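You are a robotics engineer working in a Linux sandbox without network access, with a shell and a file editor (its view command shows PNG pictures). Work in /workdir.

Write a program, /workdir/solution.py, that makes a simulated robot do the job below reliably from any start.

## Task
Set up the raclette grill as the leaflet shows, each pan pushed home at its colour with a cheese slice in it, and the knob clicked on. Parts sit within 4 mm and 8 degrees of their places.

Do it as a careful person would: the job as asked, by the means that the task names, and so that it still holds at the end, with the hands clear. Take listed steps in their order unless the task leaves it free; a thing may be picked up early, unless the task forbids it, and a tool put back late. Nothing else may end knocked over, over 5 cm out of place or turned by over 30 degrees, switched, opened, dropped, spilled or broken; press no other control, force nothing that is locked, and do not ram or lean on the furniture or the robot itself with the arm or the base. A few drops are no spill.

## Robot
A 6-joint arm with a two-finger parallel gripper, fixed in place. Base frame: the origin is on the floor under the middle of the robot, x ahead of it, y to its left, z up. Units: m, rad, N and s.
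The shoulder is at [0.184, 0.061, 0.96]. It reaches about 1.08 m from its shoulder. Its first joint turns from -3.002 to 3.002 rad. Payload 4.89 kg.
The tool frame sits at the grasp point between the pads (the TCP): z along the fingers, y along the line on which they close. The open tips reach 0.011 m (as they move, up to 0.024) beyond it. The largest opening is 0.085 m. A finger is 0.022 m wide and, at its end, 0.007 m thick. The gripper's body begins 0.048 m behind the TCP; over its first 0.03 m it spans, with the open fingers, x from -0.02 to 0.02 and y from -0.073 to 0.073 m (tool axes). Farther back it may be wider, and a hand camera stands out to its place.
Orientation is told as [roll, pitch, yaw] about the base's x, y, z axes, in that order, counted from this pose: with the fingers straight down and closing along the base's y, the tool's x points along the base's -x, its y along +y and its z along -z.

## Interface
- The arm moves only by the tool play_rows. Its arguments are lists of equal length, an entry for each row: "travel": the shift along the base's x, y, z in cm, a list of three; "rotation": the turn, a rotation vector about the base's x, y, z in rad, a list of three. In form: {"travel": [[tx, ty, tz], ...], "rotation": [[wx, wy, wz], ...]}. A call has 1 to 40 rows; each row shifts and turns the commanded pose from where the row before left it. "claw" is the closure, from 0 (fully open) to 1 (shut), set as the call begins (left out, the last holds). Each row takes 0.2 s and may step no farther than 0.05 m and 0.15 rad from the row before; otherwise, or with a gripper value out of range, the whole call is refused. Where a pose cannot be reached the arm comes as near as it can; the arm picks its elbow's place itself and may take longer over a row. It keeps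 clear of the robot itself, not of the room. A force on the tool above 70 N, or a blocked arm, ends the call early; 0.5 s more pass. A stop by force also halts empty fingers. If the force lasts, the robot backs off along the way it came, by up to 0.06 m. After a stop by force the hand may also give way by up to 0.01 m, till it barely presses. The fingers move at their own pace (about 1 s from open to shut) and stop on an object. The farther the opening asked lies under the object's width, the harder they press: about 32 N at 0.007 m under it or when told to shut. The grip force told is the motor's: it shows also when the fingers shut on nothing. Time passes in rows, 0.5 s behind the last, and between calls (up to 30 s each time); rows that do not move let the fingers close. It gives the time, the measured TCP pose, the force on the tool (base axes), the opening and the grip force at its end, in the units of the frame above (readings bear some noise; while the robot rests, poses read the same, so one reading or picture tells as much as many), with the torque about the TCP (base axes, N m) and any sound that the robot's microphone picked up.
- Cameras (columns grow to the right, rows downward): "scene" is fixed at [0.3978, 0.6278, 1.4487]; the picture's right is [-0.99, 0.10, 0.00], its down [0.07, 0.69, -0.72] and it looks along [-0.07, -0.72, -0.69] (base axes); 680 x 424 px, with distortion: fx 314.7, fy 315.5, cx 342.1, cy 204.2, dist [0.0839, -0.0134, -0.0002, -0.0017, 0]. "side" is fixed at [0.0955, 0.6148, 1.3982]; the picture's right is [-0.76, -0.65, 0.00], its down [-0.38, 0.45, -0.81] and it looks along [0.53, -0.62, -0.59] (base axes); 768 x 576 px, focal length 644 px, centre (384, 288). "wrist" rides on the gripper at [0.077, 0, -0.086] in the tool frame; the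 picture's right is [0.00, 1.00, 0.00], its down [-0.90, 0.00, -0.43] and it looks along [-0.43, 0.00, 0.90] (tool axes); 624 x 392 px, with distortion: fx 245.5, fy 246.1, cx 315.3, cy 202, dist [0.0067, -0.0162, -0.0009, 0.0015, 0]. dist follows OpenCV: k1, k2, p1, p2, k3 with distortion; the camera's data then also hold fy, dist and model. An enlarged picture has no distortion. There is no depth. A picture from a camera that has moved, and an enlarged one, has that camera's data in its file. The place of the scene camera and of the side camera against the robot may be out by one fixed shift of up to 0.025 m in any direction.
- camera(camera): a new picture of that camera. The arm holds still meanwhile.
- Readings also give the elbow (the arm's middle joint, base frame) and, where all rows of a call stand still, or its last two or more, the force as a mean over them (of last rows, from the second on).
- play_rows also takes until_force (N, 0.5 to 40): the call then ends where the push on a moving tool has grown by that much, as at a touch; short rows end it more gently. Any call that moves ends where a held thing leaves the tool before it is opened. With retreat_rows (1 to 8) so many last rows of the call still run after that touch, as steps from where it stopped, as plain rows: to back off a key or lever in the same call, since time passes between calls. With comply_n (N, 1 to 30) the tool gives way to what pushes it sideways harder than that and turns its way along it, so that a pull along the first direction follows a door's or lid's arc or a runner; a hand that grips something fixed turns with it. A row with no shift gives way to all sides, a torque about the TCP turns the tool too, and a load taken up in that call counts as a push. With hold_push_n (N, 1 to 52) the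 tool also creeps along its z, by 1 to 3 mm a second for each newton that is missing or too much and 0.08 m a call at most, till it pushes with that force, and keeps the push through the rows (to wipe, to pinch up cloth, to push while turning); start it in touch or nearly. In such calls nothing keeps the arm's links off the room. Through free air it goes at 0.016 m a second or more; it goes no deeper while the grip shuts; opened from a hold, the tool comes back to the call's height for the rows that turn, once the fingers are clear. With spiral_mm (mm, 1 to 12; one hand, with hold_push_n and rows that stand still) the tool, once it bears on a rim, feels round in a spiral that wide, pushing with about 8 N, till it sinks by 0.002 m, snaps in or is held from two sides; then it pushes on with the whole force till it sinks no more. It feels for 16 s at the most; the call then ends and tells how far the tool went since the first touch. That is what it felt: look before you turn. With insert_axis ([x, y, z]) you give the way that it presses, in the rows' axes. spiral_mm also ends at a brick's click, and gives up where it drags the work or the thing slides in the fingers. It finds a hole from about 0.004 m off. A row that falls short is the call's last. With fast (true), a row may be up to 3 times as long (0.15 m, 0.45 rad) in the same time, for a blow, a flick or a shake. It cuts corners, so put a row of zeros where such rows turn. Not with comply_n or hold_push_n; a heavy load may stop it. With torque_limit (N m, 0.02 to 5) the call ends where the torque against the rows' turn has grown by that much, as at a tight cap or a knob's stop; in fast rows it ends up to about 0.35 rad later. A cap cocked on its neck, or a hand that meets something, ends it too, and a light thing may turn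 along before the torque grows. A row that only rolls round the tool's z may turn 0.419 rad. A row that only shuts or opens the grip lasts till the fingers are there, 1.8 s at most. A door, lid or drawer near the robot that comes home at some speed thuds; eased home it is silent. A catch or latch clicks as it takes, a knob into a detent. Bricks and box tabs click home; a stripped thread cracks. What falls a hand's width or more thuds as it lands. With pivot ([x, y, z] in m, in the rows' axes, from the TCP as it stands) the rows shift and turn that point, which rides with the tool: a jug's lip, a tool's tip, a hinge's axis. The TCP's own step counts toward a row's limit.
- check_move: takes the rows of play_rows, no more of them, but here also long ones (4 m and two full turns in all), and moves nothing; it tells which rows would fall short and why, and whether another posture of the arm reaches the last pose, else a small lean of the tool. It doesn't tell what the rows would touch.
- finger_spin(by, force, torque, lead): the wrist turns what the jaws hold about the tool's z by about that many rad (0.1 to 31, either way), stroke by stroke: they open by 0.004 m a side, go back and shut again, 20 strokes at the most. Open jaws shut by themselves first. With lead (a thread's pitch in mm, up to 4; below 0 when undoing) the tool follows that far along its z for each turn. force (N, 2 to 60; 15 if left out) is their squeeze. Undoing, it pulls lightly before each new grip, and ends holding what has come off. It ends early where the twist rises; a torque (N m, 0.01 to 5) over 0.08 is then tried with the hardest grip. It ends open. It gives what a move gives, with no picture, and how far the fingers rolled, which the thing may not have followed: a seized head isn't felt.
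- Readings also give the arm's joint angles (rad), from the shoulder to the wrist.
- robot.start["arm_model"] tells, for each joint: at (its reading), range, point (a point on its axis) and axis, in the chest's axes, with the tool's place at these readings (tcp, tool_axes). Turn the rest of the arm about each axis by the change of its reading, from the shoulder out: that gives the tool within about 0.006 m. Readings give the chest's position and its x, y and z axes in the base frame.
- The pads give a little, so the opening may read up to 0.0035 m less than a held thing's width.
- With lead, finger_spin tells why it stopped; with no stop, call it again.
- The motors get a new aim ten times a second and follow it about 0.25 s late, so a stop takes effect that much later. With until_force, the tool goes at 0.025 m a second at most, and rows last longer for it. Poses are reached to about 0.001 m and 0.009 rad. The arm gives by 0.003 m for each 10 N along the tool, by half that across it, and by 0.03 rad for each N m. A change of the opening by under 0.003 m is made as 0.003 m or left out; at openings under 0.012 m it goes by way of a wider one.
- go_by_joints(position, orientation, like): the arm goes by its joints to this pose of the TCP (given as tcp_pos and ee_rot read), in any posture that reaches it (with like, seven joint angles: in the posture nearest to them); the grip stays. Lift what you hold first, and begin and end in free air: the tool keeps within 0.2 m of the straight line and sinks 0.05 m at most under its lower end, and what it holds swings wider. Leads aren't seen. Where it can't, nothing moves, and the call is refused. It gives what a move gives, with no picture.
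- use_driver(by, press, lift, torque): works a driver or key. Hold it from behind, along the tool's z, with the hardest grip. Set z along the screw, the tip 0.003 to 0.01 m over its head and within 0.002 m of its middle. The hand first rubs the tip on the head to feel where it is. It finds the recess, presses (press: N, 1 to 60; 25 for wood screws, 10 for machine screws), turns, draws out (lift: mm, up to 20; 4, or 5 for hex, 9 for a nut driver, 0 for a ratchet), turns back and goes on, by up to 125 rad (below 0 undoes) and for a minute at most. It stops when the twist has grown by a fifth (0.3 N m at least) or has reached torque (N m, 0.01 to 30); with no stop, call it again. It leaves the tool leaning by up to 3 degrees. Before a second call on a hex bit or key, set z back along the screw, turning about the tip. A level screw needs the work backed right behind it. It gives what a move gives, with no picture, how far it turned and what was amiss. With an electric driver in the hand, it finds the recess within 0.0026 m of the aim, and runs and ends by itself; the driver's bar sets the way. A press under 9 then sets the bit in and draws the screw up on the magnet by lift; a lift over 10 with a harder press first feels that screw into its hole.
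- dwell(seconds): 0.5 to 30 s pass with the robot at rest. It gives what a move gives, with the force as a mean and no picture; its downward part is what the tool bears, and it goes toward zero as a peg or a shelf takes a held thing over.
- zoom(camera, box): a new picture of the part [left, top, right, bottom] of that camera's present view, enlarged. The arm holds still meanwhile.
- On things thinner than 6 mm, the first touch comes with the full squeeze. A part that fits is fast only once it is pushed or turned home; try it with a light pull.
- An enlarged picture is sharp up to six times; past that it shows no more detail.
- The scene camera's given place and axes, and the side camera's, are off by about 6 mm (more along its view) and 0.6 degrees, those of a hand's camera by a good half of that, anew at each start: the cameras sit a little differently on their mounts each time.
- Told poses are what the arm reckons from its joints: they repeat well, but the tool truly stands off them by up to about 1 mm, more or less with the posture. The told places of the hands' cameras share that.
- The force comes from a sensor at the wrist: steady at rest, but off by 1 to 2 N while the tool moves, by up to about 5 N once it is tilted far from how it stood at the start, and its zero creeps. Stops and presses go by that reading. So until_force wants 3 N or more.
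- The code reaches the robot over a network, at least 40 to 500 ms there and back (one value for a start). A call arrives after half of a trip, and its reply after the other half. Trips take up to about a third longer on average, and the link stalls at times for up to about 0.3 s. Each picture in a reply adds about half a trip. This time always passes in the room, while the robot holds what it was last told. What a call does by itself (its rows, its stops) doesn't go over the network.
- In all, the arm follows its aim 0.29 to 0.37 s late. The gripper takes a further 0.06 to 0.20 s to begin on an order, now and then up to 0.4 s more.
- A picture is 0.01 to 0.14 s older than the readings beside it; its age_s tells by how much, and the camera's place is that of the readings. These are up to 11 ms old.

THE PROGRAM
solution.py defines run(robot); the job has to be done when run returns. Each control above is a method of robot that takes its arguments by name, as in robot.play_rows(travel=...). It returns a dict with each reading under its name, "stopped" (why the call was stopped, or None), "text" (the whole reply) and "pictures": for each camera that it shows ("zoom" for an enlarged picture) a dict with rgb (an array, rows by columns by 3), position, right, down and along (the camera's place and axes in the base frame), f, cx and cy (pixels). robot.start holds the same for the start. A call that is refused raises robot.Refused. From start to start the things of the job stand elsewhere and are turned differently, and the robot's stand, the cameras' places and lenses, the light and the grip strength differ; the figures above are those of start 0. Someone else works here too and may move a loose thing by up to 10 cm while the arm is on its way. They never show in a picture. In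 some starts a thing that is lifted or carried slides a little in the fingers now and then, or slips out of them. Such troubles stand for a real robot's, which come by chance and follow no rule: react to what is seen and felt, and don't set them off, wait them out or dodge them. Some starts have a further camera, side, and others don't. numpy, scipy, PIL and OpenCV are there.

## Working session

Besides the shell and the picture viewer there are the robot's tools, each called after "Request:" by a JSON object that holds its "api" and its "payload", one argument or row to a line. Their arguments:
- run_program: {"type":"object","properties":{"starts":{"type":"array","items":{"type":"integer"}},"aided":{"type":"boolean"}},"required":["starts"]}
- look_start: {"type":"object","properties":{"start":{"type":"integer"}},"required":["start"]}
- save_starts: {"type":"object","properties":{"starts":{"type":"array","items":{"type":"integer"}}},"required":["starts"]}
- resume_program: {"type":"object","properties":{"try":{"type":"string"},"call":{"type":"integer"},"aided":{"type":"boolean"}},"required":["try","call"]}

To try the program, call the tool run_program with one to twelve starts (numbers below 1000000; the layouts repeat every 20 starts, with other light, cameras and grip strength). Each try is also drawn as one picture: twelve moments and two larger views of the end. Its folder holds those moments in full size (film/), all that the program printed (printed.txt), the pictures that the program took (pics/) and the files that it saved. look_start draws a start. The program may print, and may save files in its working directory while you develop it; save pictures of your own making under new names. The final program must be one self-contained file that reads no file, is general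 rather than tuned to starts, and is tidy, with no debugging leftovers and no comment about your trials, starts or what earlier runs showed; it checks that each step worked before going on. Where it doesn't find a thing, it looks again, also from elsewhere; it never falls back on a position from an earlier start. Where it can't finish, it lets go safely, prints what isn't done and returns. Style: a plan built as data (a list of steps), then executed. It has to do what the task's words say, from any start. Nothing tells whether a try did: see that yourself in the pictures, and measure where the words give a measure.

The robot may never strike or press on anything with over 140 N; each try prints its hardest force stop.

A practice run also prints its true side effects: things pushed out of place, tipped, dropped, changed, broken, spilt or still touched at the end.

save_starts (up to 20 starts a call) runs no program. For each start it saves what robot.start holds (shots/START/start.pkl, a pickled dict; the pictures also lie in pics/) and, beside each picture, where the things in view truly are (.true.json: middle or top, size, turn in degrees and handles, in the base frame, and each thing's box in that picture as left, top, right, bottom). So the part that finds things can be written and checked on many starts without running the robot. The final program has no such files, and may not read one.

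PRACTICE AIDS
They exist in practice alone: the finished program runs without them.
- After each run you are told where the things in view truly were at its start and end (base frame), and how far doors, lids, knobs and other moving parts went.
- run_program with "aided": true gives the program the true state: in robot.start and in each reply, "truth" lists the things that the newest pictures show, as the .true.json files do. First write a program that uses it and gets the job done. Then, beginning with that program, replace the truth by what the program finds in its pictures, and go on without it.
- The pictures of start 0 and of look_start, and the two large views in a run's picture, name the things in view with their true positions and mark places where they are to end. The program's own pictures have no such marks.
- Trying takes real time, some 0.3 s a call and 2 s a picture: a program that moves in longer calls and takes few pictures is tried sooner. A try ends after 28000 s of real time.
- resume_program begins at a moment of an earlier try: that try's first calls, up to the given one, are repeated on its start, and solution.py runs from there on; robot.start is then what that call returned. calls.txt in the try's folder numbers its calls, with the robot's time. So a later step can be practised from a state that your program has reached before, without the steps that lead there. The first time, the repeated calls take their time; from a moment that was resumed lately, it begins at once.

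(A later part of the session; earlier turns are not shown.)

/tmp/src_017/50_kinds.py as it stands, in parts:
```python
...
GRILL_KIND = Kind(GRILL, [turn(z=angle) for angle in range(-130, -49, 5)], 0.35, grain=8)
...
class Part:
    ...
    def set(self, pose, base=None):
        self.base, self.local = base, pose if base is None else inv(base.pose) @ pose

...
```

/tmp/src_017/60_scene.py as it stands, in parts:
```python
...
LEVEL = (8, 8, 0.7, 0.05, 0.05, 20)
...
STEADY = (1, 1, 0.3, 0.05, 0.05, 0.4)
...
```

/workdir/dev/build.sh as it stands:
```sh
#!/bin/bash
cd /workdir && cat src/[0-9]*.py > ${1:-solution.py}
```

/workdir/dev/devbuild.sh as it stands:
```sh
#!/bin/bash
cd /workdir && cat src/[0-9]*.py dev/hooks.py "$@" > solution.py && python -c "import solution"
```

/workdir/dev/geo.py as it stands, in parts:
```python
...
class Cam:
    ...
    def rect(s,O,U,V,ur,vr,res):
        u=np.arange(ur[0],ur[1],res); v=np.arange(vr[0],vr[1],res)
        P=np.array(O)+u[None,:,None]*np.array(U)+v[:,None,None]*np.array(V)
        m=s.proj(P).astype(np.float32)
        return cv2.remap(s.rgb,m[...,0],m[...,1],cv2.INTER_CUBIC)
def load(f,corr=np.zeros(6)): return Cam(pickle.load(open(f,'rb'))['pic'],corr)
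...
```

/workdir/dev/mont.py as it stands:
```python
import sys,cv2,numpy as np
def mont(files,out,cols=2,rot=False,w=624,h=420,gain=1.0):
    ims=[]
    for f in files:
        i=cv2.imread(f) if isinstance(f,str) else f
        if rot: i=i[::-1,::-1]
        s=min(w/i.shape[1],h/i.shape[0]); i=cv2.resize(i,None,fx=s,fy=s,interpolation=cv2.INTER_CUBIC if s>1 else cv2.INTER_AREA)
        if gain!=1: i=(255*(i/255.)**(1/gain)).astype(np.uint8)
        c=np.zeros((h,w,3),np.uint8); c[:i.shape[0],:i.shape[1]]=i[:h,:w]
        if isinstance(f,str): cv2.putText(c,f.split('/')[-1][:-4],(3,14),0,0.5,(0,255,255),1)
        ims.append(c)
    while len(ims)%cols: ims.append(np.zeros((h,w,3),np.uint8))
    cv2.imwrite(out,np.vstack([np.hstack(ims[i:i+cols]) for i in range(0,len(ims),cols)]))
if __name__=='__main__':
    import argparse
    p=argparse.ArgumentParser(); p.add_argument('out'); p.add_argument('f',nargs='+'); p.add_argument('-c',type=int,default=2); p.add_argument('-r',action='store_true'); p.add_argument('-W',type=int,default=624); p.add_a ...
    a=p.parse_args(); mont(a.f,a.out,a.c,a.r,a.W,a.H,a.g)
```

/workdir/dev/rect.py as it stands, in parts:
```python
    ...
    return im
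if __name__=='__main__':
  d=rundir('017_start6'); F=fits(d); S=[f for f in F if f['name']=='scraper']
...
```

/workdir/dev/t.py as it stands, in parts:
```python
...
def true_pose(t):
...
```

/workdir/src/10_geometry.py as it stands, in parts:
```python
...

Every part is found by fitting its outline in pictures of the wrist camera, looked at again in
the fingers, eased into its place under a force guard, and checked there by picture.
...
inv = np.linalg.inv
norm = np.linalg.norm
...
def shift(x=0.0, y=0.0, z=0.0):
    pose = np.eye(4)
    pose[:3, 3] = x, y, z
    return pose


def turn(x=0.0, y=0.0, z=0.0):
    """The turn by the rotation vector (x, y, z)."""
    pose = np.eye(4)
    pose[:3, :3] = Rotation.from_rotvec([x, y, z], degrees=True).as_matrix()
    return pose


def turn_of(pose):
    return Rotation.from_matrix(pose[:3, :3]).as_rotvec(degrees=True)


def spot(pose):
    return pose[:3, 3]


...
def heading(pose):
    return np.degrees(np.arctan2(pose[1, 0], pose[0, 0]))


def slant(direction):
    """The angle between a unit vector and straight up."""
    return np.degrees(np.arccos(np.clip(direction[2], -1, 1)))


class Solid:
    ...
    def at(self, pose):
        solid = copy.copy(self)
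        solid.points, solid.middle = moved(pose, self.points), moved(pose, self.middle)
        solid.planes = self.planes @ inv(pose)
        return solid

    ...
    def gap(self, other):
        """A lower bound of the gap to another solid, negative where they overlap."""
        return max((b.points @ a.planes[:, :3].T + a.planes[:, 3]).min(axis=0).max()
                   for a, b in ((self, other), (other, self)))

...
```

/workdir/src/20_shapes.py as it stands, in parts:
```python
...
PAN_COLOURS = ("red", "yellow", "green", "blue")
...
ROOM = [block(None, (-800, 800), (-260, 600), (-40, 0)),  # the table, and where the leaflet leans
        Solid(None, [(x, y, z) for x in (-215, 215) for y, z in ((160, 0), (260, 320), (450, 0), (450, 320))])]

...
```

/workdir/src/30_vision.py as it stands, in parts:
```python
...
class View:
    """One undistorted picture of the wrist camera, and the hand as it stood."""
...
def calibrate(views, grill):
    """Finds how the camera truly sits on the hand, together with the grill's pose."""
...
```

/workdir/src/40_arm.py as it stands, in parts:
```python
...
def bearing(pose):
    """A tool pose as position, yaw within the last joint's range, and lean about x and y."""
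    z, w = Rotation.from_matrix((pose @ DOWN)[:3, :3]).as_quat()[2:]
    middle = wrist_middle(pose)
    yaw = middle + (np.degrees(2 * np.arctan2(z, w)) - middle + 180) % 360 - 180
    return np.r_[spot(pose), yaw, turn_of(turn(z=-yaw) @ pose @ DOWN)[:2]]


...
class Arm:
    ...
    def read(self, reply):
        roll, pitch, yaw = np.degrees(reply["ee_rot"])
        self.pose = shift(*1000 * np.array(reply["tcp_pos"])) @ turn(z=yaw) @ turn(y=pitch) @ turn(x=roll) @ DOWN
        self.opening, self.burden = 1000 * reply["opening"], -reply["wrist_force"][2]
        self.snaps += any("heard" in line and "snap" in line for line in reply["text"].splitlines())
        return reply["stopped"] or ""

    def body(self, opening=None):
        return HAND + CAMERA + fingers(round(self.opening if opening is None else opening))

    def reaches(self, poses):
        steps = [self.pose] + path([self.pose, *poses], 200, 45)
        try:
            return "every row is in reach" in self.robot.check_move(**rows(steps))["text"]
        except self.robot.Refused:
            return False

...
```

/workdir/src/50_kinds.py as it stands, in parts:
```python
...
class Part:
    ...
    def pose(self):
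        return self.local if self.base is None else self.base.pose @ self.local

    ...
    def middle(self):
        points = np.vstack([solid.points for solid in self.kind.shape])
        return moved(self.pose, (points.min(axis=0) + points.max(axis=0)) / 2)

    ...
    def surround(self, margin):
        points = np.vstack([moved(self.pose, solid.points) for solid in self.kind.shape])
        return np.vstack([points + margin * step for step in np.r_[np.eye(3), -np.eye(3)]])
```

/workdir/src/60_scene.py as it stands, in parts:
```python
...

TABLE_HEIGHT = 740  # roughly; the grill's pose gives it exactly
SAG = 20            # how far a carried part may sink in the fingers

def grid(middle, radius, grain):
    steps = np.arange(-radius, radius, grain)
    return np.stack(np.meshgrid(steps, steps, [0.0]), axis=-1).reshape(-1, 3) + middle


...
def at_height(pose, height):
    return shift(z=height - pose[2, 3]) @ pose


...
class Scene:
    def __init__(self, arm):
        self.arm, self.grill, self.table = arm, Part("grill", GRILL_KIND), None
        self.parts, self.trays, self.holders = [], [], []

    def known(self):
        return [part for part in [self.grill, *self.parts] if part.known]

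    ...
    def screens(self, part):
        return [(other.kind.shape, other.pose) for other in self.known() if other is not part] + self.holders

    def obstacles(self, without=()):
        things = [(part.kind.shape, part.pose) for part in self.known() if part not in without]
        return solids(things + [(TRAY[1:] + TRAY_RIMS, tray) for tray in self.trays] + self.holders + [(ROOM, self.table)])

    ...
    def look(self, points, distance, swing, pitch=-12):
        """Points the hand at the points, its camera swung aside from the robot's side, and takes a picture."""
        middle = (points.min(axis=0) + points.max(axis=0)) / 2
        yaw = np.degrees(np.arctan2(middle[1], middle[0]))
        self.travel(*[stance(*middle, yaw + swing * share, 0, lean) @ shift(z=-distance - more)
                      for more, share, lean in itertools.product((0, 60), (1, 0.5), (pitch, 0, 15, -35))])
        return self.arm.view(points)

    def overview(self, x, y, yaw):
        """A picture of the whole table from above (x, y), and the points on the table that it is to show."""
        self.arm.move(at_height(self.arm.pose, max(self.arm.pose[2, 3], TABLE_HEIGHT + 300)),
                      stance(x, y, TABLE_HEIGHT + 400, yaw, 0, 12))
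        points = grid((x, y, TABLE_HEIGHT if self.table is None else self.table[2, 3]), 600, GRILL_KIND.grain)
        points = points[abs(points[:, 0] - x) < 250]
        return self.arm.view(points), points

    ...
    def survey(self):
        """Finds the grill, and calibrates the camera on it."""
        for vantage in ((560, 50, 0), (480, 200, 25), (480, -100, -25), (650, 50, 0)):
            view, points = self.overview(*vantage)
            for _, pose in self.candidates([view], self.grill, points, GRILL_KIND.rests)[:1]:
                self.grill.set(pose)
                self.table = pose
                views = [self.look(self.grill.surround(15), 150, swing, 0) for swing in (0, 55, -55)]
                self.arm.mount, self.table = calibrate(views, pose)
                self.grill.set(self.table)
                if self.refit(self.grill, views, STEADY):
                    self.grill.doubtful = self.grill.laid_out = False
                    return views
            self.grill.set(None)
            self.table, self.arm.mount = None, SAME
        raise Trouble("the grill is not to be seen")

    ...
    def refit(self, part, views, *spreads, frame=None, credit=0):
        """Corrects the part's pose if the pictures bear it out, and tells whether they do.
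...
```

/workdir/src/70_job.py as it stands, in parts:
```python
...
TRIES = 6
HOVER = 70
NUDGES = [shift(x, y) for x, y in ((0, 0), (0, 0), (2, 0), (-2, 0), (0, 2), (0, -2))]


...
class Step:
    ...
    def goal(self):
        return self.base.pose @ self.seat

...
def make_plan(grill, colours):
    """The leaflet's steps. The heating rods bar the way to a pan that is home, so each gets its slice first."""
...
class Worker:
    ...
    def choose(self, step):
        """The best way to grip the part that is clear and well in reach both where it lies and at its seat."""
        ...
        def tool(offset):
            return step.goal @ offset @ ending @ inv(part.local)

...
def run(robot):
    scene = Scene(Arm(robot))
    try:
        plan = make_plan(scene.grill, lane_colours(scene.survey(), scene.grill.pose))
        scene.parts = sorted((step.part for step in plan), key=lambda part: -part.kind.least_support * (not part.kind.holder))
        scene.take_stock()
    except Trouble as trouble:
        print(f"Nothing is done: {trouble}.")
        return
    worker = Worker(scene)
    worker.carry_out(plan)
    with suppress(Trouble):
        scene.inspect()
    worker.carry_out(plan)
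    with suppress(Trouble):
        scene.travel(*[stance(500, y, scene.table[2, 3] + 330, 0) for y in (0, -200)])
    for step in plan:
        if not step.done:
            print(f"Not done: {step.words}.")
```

View /workdir/v/a.png

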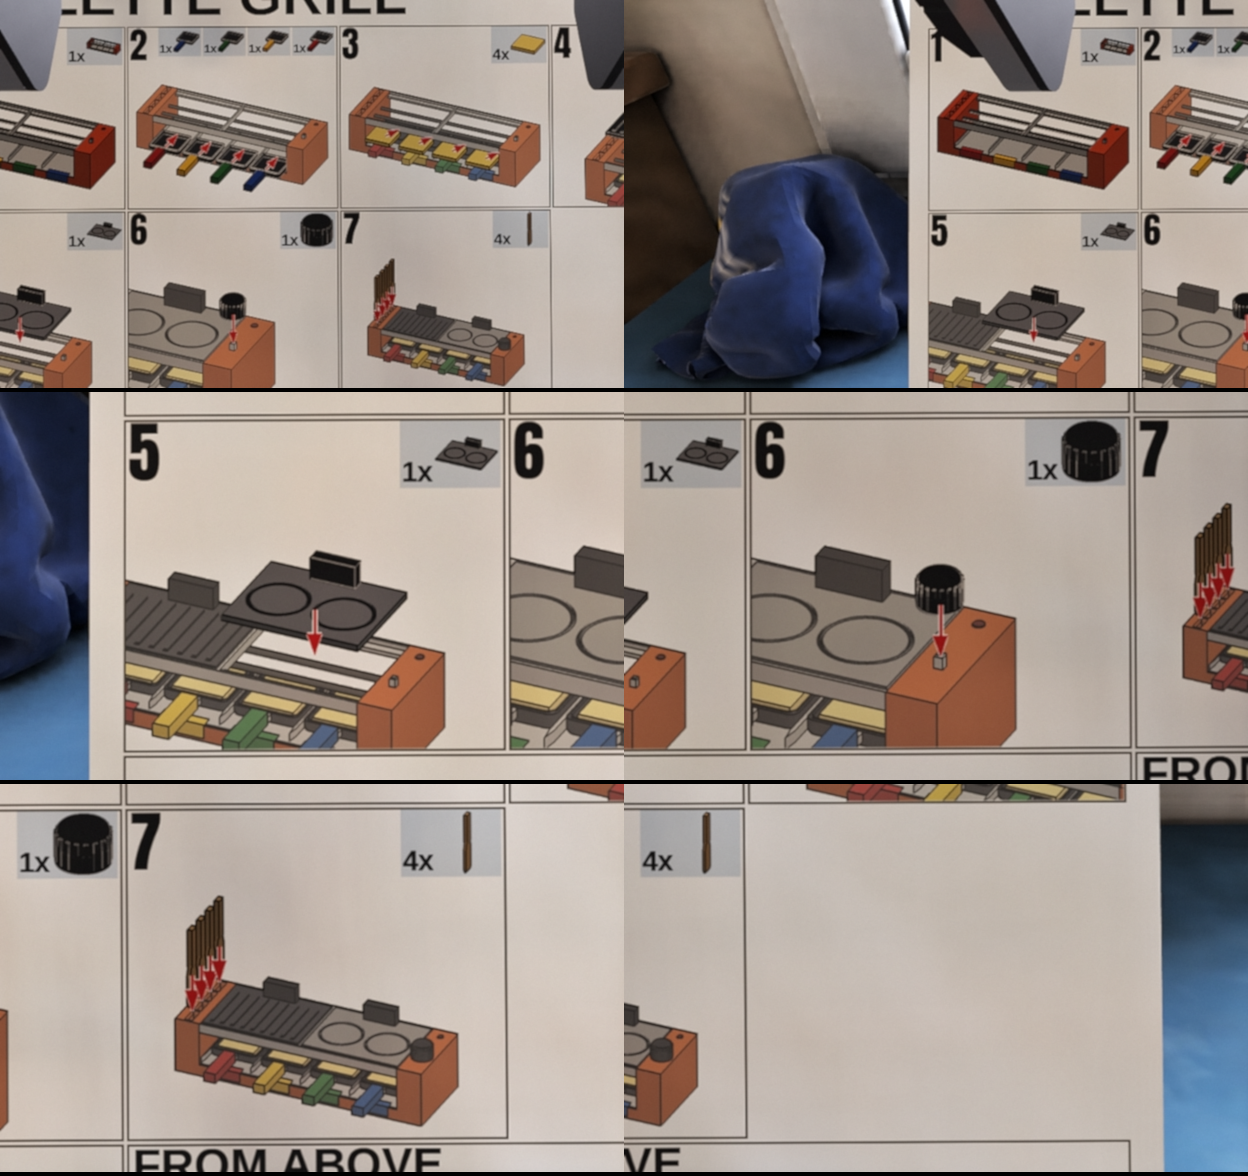

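```bash
cd /workdir; python - <<'E'
import re
p='src/70_job.py'; s=open(p).read()
s=s.replace("""        scene.parts = sorted((step.part for step in plan), key=lambda part: -part.kind.least_support * (not part.kind.holder))
""","""        scene.parts = [step.part for name in PLAINEST_FIRST for step in plan if step.part.name.endswith(name)]
""")
s=s.replace("""HOVER = 70
""","""HOVER = 70
PLAINEST_FIRST = ("pan", "pancake plate", "ribbed plate", "slice", "scraper", "knob")  # the order of finding
""")
open(p,'w').write(s)
E
cat > dev/hooks.py <<'E'


# ======== development hooks (not part of the final program)
import pickle as _pk, time as _tm, traceback as _tb, sys as _sys
np.set_printoptions(precision=1, suppress=True, linewidth=200)
_D = dict(n=0, truth=None, t=0, fits=[], sup=[], all={}, cap=1700, t0=None)
class _Cap(BaseException): pass
_read = Arm.read
def _r(self, reply):
    if reply.get('truth'): _D['truth'] = reply['truth']
    _D['t'] = reply['time']; _D['F'] = reply['wrist_force']; _D['G'] = reply['gripper_force']; _D['text'] = reply['text']; s = _read(self, reply)
    for l in reply['text'].splitlines():
        if 'heard' in l or 'out of reach' in l: print(f"      ! {_D['t']:.0f}s", l[:150])
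    if s and 'changed by as much' not in s: print(f"      ! {_D['t']:.0f}s stopped", s[:120], spot(self.pose))
    if _D['t'] > _D['cap']: raise _Cap()
    return s
Arm.read = _r
_view = Arm.view
def _v(self, points):
    v = _view(self, points)
    _D['n'] += 1; v.n = _D['n']; v.truth = _D['truth']
    _pk.dump(dict(rgb=cv2.imencode('.jpg', np.uint8(_D['rgb']), [1, 97, cv2.IMWRITE_JPEG_SAMPLING_FACTOR, 0x111111])[1], told=v.told, tool=v.tool, opening=v.opening, mount=v.mount, f=v.focal, c=v.centre, truth=v.truth), open(f'v{v.n:03d}.pk', 'wb'))
    return v
Arm.view = _v
_vi = View.__init__
def _vinit(self, picture, *a): _D['rgb'] = picture['rgb']; _vi(self, picture, *a)
View.__init__ = _vinit
def _nm(part): return {'cheese slice': 'slice'}.get(part.name, part.name.split()[0])
def _err(part, truth):
    c = part.middle + (0, 0, -2)*np.array(part.name == 'grill'); T = [t for t in (truth or []) if _nm(part) in t['name']]
    if not T: return ''
    t = min(T, key=lambda t: norm(1000*np.array(t['centre'])-c)); q = part.pose
    return f"err {c-1000*np.array(t['centre'])} yaw {(heading(q)-t['yaw']+45)%90-45:.1f} tilt {slant(q[:3,2]):.1f}/{t['tilt']}"
_fit = fit
def fit(*a, **k):
    q, s = _fit(*a, **k); _D['sup'].append((s, q))
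    if _sys._getframe(1).f_code.co_name == 'inspect': print(f'    inspect sup {s:.2f} at', spot(q).round())
    return q, s
def _pack(screens, c): return [([(x.colour, x.points, isinstance(x, Hollow)) for x in sh], p) for sh, p in screens if norm(spot(p)-c) < 250]
_refit = Scene.refit
def _rf(self, part, views, *spreads, **k):
    _D['sup'] = []; prior, c = part.pose, part.middle; ok = _refit(self, part, views, *spreads, **k); who = _sys._getframe(1).f_code.co_name
    F = views[-1].tool[:3, :3] if who == 'holds' else np.eye(3); S = [s for s, q in _D['sup']]
    used = [i for i, (s, q) in enumerate(_D['sup']) if np.allclose(q, part.pose, atol=1e-6)]
    if who != 'find_laid_out': print(f"    {'fit' if ok else 'FAIL'} {who} {_nm(part)} v{[v.n for v in views]} sup {S[0]:.2f}" + (f"->{S[used[0]]:.2f}#{used[0]}" if used and used[0] else f"(max {max(S):.2f})" if not ok else '') + f" d {(part.middle-c)@F} {turn_of(part.pose@inv(prior))@F} {_err(part, views[-1].truth)}")
    _D['fits'].append(dict(who=who, name=_nm(part), v=[v.n for v in views], prior=prior, pose=part.pose if ok else max(_D['sup'], key=lambda x: x[0])[1], ok=ok, sup=max(S), spreads=spreads, frame=k.get('frame'), credit=k.get('credit', 0), screens=_pack(self.screens(part), c)))
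    return ok
Scene.refit = _rf
_cand = Scene.candidates
def _cd(self, views, part, *a):
    _D['sup'] = []; r = _cand(self, views, part, *a); who = _sys._getframe(1).f_code.co_name
    if who == 'search':
        print(f"    candidates {part.name} v{[v.n for v in views]}", [(round(float(s), 2), spot(q).round().tolist(), round(slant(q[:3, 2]))) for s, q in sorted(_D['sup'], key=lambda x: -x[0])[:3]],
              'truth', [(t['centre'], t['yaw'], t['tilt']) for t in (views[0].truth or []) if _nm(part) in t['name']])
        for s, q in sorted(_D['sup'], key=lambda x: -x[0])[:1]: _D['fits'].append(dict(who=who, name=_nm(part), v=[v.n for v in views], prior=q, pose=q, ok=True, sup=s, spreads=[LEVEL], frame=None, credit=0, screens=_pack(self.screens(part), spot(q))))
    if who == 'find_laid_out': _D.setdefault('st', {}).setdefault(id(part), []).append(round(float(r[0][0]), 2) if r else 0)
    return r
Scene.candidates = _cd
_move = Arm.move
def _m(self, *poses, **k):
    ok = _move(self, *poses, **k)
    if k.get('guard') and (not ok or k['stride'] <= 1 or k['guard'] > 10): print(f"    move {k['stride']}/{k['guard']}N {'free' if ok else 'TOUCH'} short {spot(self.pose)-spot(poses[-1])} F {_D['F']} op {self.opening:.1f} g {_D['G']}")
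    return ok
Arm.move = _m
_click = Arm.click
def _cl(self):
    a = spot(self.pose).copy(); t = _D['t']; r = _click(self); print('    click', r, spot(self.pose)-a, f"{_D['t']-t:.1f}s F", _D['F'], ' | '.join(l for l in _D['text'].splitlines() if 'went' in l or 'felt' in l or 'spiral' in l)[:300]); return r
Arm.click = _cl
_lift = Worker.lift
def _l(self, part, unladen):
    rest = Arm.rest
    def r(s): rest(s); print(f'    weight {s.burden-unladen:.1f} op {s.opening:.1f} g {_D["G"]}')
    Arm.rest = r
    try: _lift(self, part, unladen)
    finally: Arm.rest = rest
Worker.lift = _l
_attempt = Worker.attempt
def _p(self, step):
    print(f"[{_D['t']:.0f}s] {step.words} try {step.tries+1}"); _attempt(self, step)
    if step.part.known and step.base.known:
        e = min([inv(step.goal) @ step.part.pose @ t for t in step.part.kind.twins], key=lambda e: norm(turn_of(e))); print('    DONE' if step.done else '    UNDONE', spot(e), turn_of(e))
Worker.attempt = _p
_choose = Worker.choose
def _c(self, step):
    r = _choose(self, step); print('    choose', step.part.kind.grasps.index(r[0]), 'pick', bearing(step.part.pose@r[1]@r[0].tool).round(), 'put', bearing(step.goal@r[2]@r[0].tool).round(), r[3]); return r
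Worker.choose = _c
_stock = Scene.take_stock
def _s(self):
    _D['st'] = {}; _D['all'] = {}; _stock(self)
    print(f"[{_D['t']:.0f}s] mount", spot(self.arm.mount), turn_of(self.arm.mount), 'grill', spot(self.grill.pose), round(heading(self.grill.pose), 1), 'trays', [(spot(t).round(), round(heading(t), 1)) for t in self.trays])
    for p in self.parts:
        e = _err(p, list(_D['all'].values())) if p.known else 'MISSING'
        if p.laid_out: print('  stock', p.name, _D['st'].get(id(p)), p.middle.round() if p.known else '', round(heading(p.pose)) if p.known else '', e)
Scene.take_stock = _s
_run = run
class _Spy:
    def __init__(s, r): s.__dict__['r'] = r
    def __getattr__(s, k): return getattr(s.r, k)
    def zoom(s, **k):
        o = s.r.zoom(**k); _D['truth'] = o.get('truth'); _D['all'].update({(t['name'], tuple(t['centre'])): t for t in _D['truth'] or []}); return o
def run(robot):
    try: _run(_Spy(robot))
    except BaseException: print(_tb.format_exc())
    _pk.dump(_D['fits'], open('fits.pk', 'wb')); print('end', _D['t'], 'cpu', _tm.process_time(), '\n'*3000)
E
cat > dev/off.py <<'E'
from t import *
import json
class Stub:
    class Refused(Exception): pass
    def __init__(s,st): s.start=st
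    def check_move(s,**k): return {'text':'every row is in reach'}
def world(n):
    st=pickle.load(open(f'/workdir/shots/{n}/start.pkl','rb')); T={}
    for f in glob.glob(f'/workdir/shots/{n}/pics/*.true.json'):
        for t in json.load(open(f))['things']: T[(t['name'],tuple(t['centre']))]=t
    items=sorted([true_pose(t) for t in T.values()],key=lambda i:i[2][0,3])
    sc=Scene(Arm(Stub(st))); G=[p for k,_,p in items if k=='grill'][0]; sc.grill.set(G); sc.table=G
    P={k:p for k,_,p in items}
    sc.trays=[shift(*((spot(P['red'])+spot(P['blue']))/2+[0,34,-6])),shift(*(np.mean([spot(p) for k,_,p in items if k=='scraper'],0)+[20,88,-6]))]
    plan=make_plan(sc.grill,PAN_COLOURS); sc.parts=[s.part for s in plan]
    left=list(items)
    for part in sc.parts:
        i=[j for j,(k,_,p) in enumerate(left) if k in part.name]
        if not i: print('no',part.name); continue
        p=left.pop(i[0])[2]; part.set(p); part.doubtful=False
        if part.kind.holder: sc.holders.append((part.kind.holder,p))
    return sc,plan
def gaps(body,pose,obs):
    r=[(round(b.at(pose).gap(o),1),i,o.middle.round().tolist()) for i,b in enumerate(body) for o in obs]; return sorted(r)[:3]
if __name__=='__main__':
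  for n in sys.argv[1:]:
    sc,plan=world(int(n)); w=Worker(sc); out=[]
    for step in plan:
        if not step.part.known: continue
        try:
            g,tw,e,sp=w.choose(step); out.append(f"{step.part.kind.grasps.index(g)}{'' if sp==16 else '*'}")
            if len(sys.argv)==2: print(step.words,g,bearing(step.part.pose@tw@g.tool).round(),bearing(step.goal@e@g.tool).round(),sp)
        except Trouble as t:
            print(step.words,t); k=step.part.kind; g=k.grasps[0]
            tw=min(k.twins,key=lambda tw:slant(-(step.part.pose@tw@g.tool)[:3,2])+abs(bearing(step.part.pose@tw@g.tool)[3])/10)
            print('  pick',bearing(step.part.pose@tw@g.tool).round(),gaps(sc.arm.body(g.width+16),step.part.pose@tw@g.tool,sc.obstacles()))
            for e in k.endings: print('  put',bearing(step.goal@e@g.tool).round(),gaps(sc.arm.body(g.width+6),step.goal@e@g.tool,sc.obstacles([step.part])))
        step.part.set(step.goal,step.base)
    print(n,' '.join(out))
E
cd dev; time python off.py $(seq 0 19)
```

```text
0 0 0 0 0 0 0 0 0 0 0 0 0 0 0 0
push the blue pan home there is no way to grip the blue pan
  pick [616. 276. 775.  90.   0.  14.] [(np.float64(-4.1), 3, [773.0, 55.0, 900.0]), (np.float64(-1.0), 4, [773.0, 55.0, 900.0]), (np.float64(-0.1), 0, [773.0, 55.0, 900.0])]
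  put [387. -62. 789.   2.   0.  14.] [(np.float64(3.1), 4, [418.0, 42.0, 812.0]), (np.float64(3.1), 4, [473.0, -111.0, 782.0]), (np.float64(3.1), 6, [418.0, 42.0, 812.0])]
1 0 0 0 0 0 0 0 0 0 0 0 0 0 0
push the blue pan home there is no way to grip the blue pan
  pick [616. 376. 775.  90.   0.  14.] [(np.float64(-3.0), 3, [786.0, 152.0, 900.0]), (np.float64(-0.5), 4, [786.0, 152.0, 900.0]), (np.float64(3.6), 3, [498.0, 459.0, 743.0])]
  put [398.  42. 789.   1.  -0.  14.] [(np.float64(3.1), 4, [431.0, 146.0, 812.0]), (np.float64(3.1), 4, [484.0, -8.0, 782.0]), (np.float64(3.1), 6, [431.0, 146.0, 812.0])]
2 0 0 0 0 0 0 0 0 0 0 0 0 0 0
3 0 0 0 0 0 0 0 0 0 0 0 0 0 0 0
push the blue pan home there is no way to grip the blue pan
  pick [766. 276. 775.  90.   0.  14.] [(np.float64(-17.1), 3, [921.0, 74.0, 900.0]), (np.float64(-14.3), 4, [921.0, 74.0, 900.0]), (np.float64(-13.8), 0, [921.0, 74.0, 900.0])]
  put [541. -64. 789.   5.  -0.  14.] [(np.float64(3.1), 4, [567.0, 43.0, 812.0]), (np.float64(3.1), 4, [631.0, -107.0, 782.0]), (np.float64(3.1), 6, [567.0, 43.0, 812.0])]
4 0 0 0 0 0 0 0 0 0 0 0 0 0 0
5 0 0 0 0 0 0 0 0 0 0 0 0 0 0 0
push the blue pan home there is no way to grip the blue pan
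  pick [817. 275. 775.  90.   0.  14.] [(np.float64(-0.8), 3, [981.0, 48.0, 900.0]), (np.float64(2.3), 4, [981.0, 48.0, 900.0]), (np.float64(3.6), 3, [698.0, 358.0, 743.0])]
  put [593. -62. 789.   1.   0.  14.] [(np.float64(3.1), 4, [626.0, 42.0, 812.0]), (np.float64(3.1), 4, [679.0, -112.0, 782.0]), (np.float64(3.1), 6, [626.0, 42.0, 812.0])]
6 0 0 0 0 0 0 0 0 0 0 0 0 0 0
7 0 0 0 0 0 0 0 0 0 0 0 0 0 0 0
push the blue pan home there is no way to grip the blue pan
  pick [717. 425. 775.  90.   0.  14.] [(np.float64(-22.8), 0, [854.0, 228.0, 900.0]), (np.float64(-22.3), 3, [854.0, 228.0, 900.0]), (np.float64(-20.2), 4, [854.0, 228.0, 900.0])]
  put [477.  84. 789.   6.   0.  14.] [(np.float64(3.1), 4, [501.0, 191.0, 812.0]), (np.float64(3.1), 4, [567.0, 42.0, 782.0]), (np.float64(3.1), 6, [501.0, 191.0, 812.0])]
8 0 0 0 0 0 0 0 0 0 0 0 0 0 0
9 0 0 0 0 0 0 0 0 0 0 0 0 0 0 0
10 0 0 0 0 0 0 0 0 0 0 0 0 0 0 0
11 0 0 0 0 0 0 0 0 0 0 0 0 0 0 0
12 0 0 0 0 0 0 0 0 0 0 0 0 0 0 0
13 0 0 0 0 0 0 0 0 0 0 0 0 0 0 0
14 0 0 0 0 0 0 0 0 0 0 0 0 0 0 0
push the blue pan home there is no way to grip the blue pan
  pick [717. 375. 775.  90.   0.  14.] [(np.float64(-4.6), 4, [882.0, 153.0, 900.0]), (np.float64(-3.8), 3, [882.0, 153.0, 900.0]), (np.float64(3.6), 3, [598.0, 458.0, 743.0])]
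  put [492.  49. 789.   0.   0.  14.] [(np.float64(3.1), 4, [527.0, 153.0, 812.0]), (np.float64(3.1), 4, [577.0, -2.0, 782.0]), (np.float64(3.1), 6, [527.0, 153.0, 812.0])]
15 0 0 0 0 0 0 0 0 0 0 0 0 0 0
16 0 0 0 0 0 0 0 0 0 0 0 0 0 0 0
17 0 0 0 0 0 0 0 0 0 0 0 0 0 0 0
18 0 0 0 0 0 0 0 0 0 0 0 0 0 0 0
19 0 0 0 0 0 0 0 0 0 0 0 0 0 0 0
real	0m18.277s
user	0m18.055s
sys	0m0.280s
```

```bash
cd /workdir/dev; cat rect.py; cat mont.py; cat geo.py | head -40
```

```text
from v import *
# rectify scraper faces + holder tops + plate tops onto their planes to read dimensions
def rect(v,T,xr,yr,res=8):
    xs=np.arange(*xr,1/res); ys=np.arange(*yr,1/res)[::-1]; G=np.stack(np.meshgrid(xs,ys,[0.]),-1)[:,:,0]
    px=np.float32(v.project(moved(T,G.reshape(-1,3))).reshape(len(ys),len(xs),2))
    im=cv2.remap(np.ascontiguousarray((255*(v.raw[:,:,::-1]/255.)**.8).astype(np.uint8)),px,None,cv2.INTER_CUBIC)
    for x in range(int(np.ceil(xr[0]/5))*5,int(xr[1]),5):
        for y in range(int(np.ceil(yr[0]/5))*5,int(yr[1]),5): cv2.circle(im,(int((x-xr[0])*res),int((yr[1]-y)*res)),2 if x%10==0 and y%10==0 else 1,(255,0,255) if x and y else (0,255,0),-1)
    return im
if __name__=='__main__':
  d=rundir('017_start6'); F=fits(d); S=[f for f in F if f['name']=='scraper']
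  ims=[]
  for f in [f for f in S if f['who']=='study'][::3]+[f for f in S if f['who']=='square'][:2]:
    v=loadpk(d,f['v'][1]); T=f['pose']; s=np.sign(moved(inv(T),spot(v.camera))[1])
    ims.append(rect(v,T@shift(y=s*2.4)@turn(x=90),(-18,18),(-2,118),7))
  H=[]
  for f in [f for f in S if f['who']=='fetch'][:2]:
    v=loadpk(d,f['v'][0]); H.append(rect(v,f['pose']@shift(z=24),(-20,20),(-14,14),15))
  a=np.hstack(ims); b=np.vstack(H); b=cv2.resize(b,(b.shape[1],a.shape[0])); cv2.imwrite('/workdir/v/a.png',np.hstack([a,b]))
import sys,cv2,numpy as np
def mont(files,out,cols=2,rot=False,w=624,h=420,gain=1.0):
    ims=[]
    for f in files:
        i=cv2.imread(f) if isinstance(f,str) else f
        if rot: i=i[::-1,::-1]
        s=min(w/i.shape[1],h/i.shape[0]); i=cv2.resize(i,None,fx=s,fy=s,interpolation=cv2.INTER_CUBIC if s>1 else cv2.INTER_AREA)
        if gain!=1: i=(255*(i/255.)**(1/gain)).astype(np.uint8)
        c=np.zeros((h,w,3),np.uint8); c[:i.shape[0],:i.shape[1]]=i[:h,:w]
        if isinstance(f,str): cv2.putText(c,f.split('/')[-1][:-4],(3,14),0,0.5,(0,255,255),1)
        ims.append(c)
    while len(ims)%cols: ims.append(np.zeros((h,w,3),np.uint8))
    cv2.imwrite(out,np.vstack([np.hstack(ims[i:i+cols]) for i in range(0,len(ims),cols)]))
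if __name__=='__main__':
    import argparse
    p=argparse.ArgumentParser(); p.add_argument('out'); p.add_argument('f',nargs='+'); p.add_argument('-c',type=int,default=2); p.add_argument('-r',action='store_true'); p.add_argument('-W',type=int,default=624); p.add_argument('-H',type=int,default=392); p.add_argument('-g',type=float,default=1.0)
    a=p.parse_args(); mont(a.f,a.out,a.c,a.r,a.W,a.H,a.g)
import numpy as np, cv2, pickle, glob, json
from scipy.spatial.transform import Rotation as Rot
from scipy.optimize import least_squares
class Cam:
    def __init__(s,pic,corr=np.zeros(6)):
        s.pic=pic; s.rgb=pic['rgb']
        A=np.array([pic['right'],pic['down'],pic['along']]).T
        u,_,v=np.linalg.svd(A); s.A0=u@v; s.c0=np.array(pic['position'])
        s.f=np.array([pic['f'],pic.get('fy',pic['f'])]); s.pp=np.array([pic['cx'],pic['cy']]); s.dist=np.array(pic.get('dist',np.zeros(5)),float)
        s.set(corr)
    def set(s,corr):
        s.A=s.A0@Rot.from_rotvec(corr[3:6]).as_matrix(); s.c=s.c0+s.A0@corr[:3]
    def proj(s,P):
        q=(np.asarray(P)-s.c)@s.A; x=q[...,0]/q[...,2]; y=q[...,1]/q[...,2]
        k1,k2,p1,p2,k3=s.dist; r=x*x+y*y; g=1+k1*r+k2*r*r+k3*r**3
        return np.stack([x*g+2*p1*x*y+p2*(r+2*x*x),y*g+p1*(r+2*y*y)+2*p2*x*y],-1)*s.f+s.pp
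    def norm(s,uv):
        K=np.array([[s.f[0],0,s.pp[0]],[0,s.f[1],s.pp[1]],[0,0,1]])
        n=cv2.undistortPoints(np.asarray(uv,float).reshape(-1,1,2),K,s.dist).reshape(-1,2)
        return np.c_[n,np.ones(len(n))]
    def ray(s,uv): return s.norm(uv)@s.A.T
    def onz(s,uv,z):
        d=s.ray(uv); return s.c+d*((z-s.c[2])/d[:,2])[:,None]
    def rect(s,O,U,V,ur,vr,res):
        u=np.arange(ur[0],ur[1],res); v=np.arange(vr[0],vr[1],res)
        P=np.array(O)+u[None,:,None]*np.array(U)+v[:,None,None]*np.array(V)
        m=s.proj(P).astype(np.float32)
        return cv2.remap(s.rgb,m[...,0],m[...,1],cv2.INTER_CUBIC)
def load(f,corr=np.zeros(6)): return Cam(pickle.load(open(f,'rb'))['pic'],corr)
def grid(im,ur,vr,res,step=0.01):
    im=np.ascontiguousarray(im[:,:,::-1]); im=(255*(im/255.)**0.8).astype(np.uint8)
    for k in range(int(np.ceil(ur[0]/step)),int(ur[1]/step)+1):
        x=int(round((k*step-ur[0])/res)); im[::4,min(x,im.shape[1]-1)]=(0,255,0); cv2.putText(im,f'{k*step*1000:.0f}',(x+1,10),0,0.35,(0,255,255),1)
    for k in range(int(np.ceil(vr[0]/step)),int(vr[1]/step)+1):
        y=int(round((k*step-vr[0])/res)); im[min(y,im.shape[0]-1),::4]=(0,255,0); cv2.putText(im,f'{k*step*1000:.0f}',(1,y-1),0,0.35,(0,255,255),1)
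    return im
```

```bash
cd /workdir/dev; cat > /tmp/lf.py <<'E'
from t import *
from geo import Cam
import json
ims=[]
for n in (0,1,2,4,8,15,7,3,6,10,12,18):
    st=pickle.load(open(f'/workdir/shots/{n}/start.pkl','rb'))
    T=[t for t in json.load(open(f'/workdir/shots/{n}/pics/000_scene.true.json'))['things']]
    g=[t for t in T if 'grill' in t['name']][0]; c=np.array(g['centre']); c[2]=.74
    cam=Cam(st['pictures'].get('side',st['pictures']['scene']))
    res=.002
    im=cam.rect(c,(0,-1,0),(-1,0,0),(-.45,.45),(-.40,.2),res); im=np.ascontiguousarray(im[:,:,::-1])
    f=lambda X,Y:(int((X/1000+.45)/res),int((-Y/1000+.40)/res))
    for X in range(-400,401,100):
        for Y in range(-100,401,100): cv2.circle(im,f(X,Y),2,(255,0,255),-1)
    cv2.line(im,f(-215,160),f(215,160),(0,255,0),1)
    cv2.putText(im,f"{n} yaw {g['yaw']} {c[:2]}",(4,16),0,0.55,(0,255,255),2); ims.append(im)
mont(ims,'/workdir/v/a.png',4,w=450,h=300)
E
PYTHONPATH=$PYTHONPATH:/workdir/dev python /tmp/lf.py
```

```text
(no output)
```

View /workdir/v/a.png

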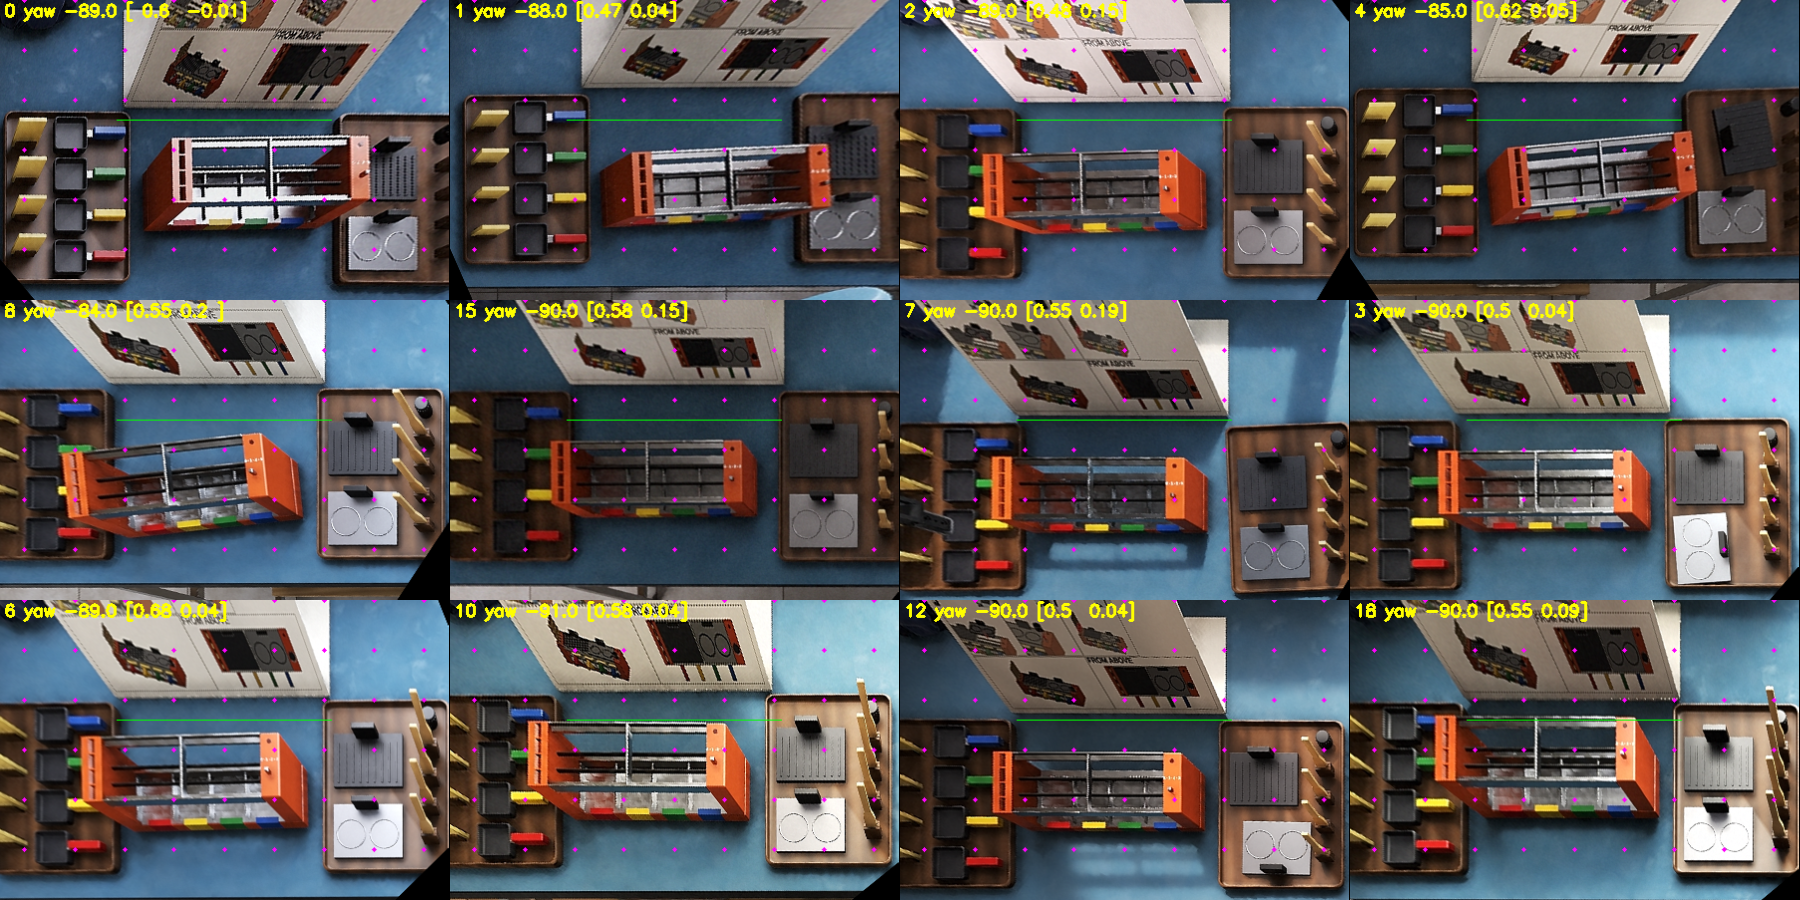

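```bash
cd /workdir; python - <<'E'
p='src/60_scene.py'; s=open(p).read()
s=s.replace("""                self.grill.set(pose)
                self.table = pose
                views = [self.look(self.grill.surround(15), 150, swing, 0) for swing in (0, 55, -55)]
                self.arm.mount, self.table = calibrate(views, pose)
                self.grill.set(self.table)
""","""                self.grill.set(pose)
                self.table = shift(*spot(pose)) @ turn(z=-90)
                views = [self.look(self.grill.surround(15), 150, swing, 0) for swing in (0, 55, -55)]
                self.arm.mount, pose = calibrate(views, pose)
                self.grill.set(pose)
""")
s=s.replace('TABLE_HEIGHT = 740  # roughly; the grill\'s pose gives it exactly','TABLE_HEIGHT = 740')
s=s.replace("""        points = grid((x, y, TABLE_HEIGHT if self.table is None else self.table[2, 3]), 600, GRILL_KIND.grain)
""","""        points = grid((x, y, TABLE_HEIGHT), 600, GRILL_KIND.grain)
""")
s=s.replace("""        self.holders = []
        for part in parts:
            part.set(None)
""","""        if len(self.trays) == 2 and parts == self.parts:  # the leaflet stands midway behind the trays
            self.table[:2, 3] = np.mean(self.trays, axis=0)[:2, 3]
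        self.holders = []
        for part in parts:
            part.set(None)
""")
open(p,'w').write(s)
p='src/20_shapes.py'; s=open(p).read()
s=s.replace("((160, 0), (260, 320), (450, 0), (450, 320))","((172, 0), (272, 320), (450, 0), (450, 320))")
open(p,'w').write(s)
p='dev/off.py'; s=open(p).read()
s=s.replace("    plan=make_plan","    sc.table=shift(*np.mean(sc.trays,0)[:2,3],740)@turn(z=-90)\n    plan=make_plan")
s=s.replace("sc.trays=[shift(*((spot(P['red'])+spot(P['blue']))/2+[0,34,-6])),shift(*(np.mean([spot(p) for k,_,p in items if k=='scraper'],0)+[20,88,-6]))]","sc.trays=[shift(*((spot(P['red'])+spot(P['blue']))/2+[0,34,-6])),shift(*(np.mean([spot(p) for k,_,p in items if k=='scraper'],0)+[20,88,-6]))]; sc.trays[1][0,3]=sc.trays[0][0,3]")
open(p,'w').write(s)
E
grep -n "calibrate" -A4 src/30_vision.py | head -8; cd dev; time python off.py $(seq 0 19)
```

```text
222:def calibrate(views, grill):
223-    """Finds how the camera truly sits on the hand, together with the grill's pose."""
224-    start, amounts = grill, np.zeros(12)
225-    stiffness = np.diag(1 / np.array([20, 20, 20, 0.01, 0.01, 5] + [3] * 3 + [0.5] * 3) ** 2)
226-    for reach in (8, 8, 6) + REACHES:
0 0 0 0 0 0 0 0 0 0 0 0 0 0 0 0
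1 0 0 0 0 0 0 0 0 0 0 0 0 0 0 0
2 0 0 0 0 0 0 0 0 0 0 0 0 0 0 0
3 0 0 0 0 0 0 0 0 0 0 0 0 0 0 0
4 0 0 0 0 0 0 0 0 0 0 0 0 0 0 0
5 0 0 0 0 0 0 0 0 0 0 0 0 0 0 0
6 0 0 0 0 0 0 0 0 0 0 0 0 0 0 0
7 0 0 0 0 0 0 0 0 0 0 0 0 0 0 0
8 0 0 0 0 0 0 0 0 0 0 0 0 0 0 0
9 0 0 0 0 0 0 0 0 0 0 0 0 0 0 0
10 0 0 0 0 0 0 0 0 0 0 0 0 0 0 0
11 0 0 0 0 0 0 0 0 0 0 0 0 0 0 0
12 0 0 0 0 0 0 0 0 0 0 0 0 0 0 0
13 0 0 0 0 0 0 0 0 0 0 0 0 0 0 0
14 0 0 0 0 0 0 0 0 0 0 0 0 0 0 0
15 0 0 0 0 0 0 0 0 0 0 0 0 0 0 0
16 0 0 0 0 0 0 0 0 0 0 0 0 0 0 0
17 0 0 0 0 0 0 0 0 0 0 0 0 0 0 0
18 0 0 0 0 0 0 0 0 0 0 0 0 0 0 0
19 0 0 0 0 0 0 0 0 0 0 0 0 0 0 0
real	0m15.771s
user	0m15.740s
sys	0m0.222s
```

```bash
cd /workdir; python - <<'E'
p='src/60_scene.py'; s=open(p).read()
s=s.replace("""                self.grill.set(pose)
                if self.refit(self.grill, views, STEADY):
""","""                self.grill.set(pose)
                self.table = at_height(self.table, pose[2, 3])
                if self.refit(self.grill, views, STEADY):
""")
s=s.replace('TABLE_HEIGHT = 740\n','TABLE_HEIGHT = 740  # roughly; the grill\'s pose gives it exactly\n')
s=s.replace("""        points = grid((x, y, TABLE_HEIGHT), 600, GRILL_KIND.grain)
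""","""        points = grid((x, y, TABLE_HEIGHT if self.table is None else self.table[2, 3]), 600, GRILL_KIND.grain)
""")
open(p,'w').write(s)
E
dev/devbuild.sh
```

```text
(no output)
```

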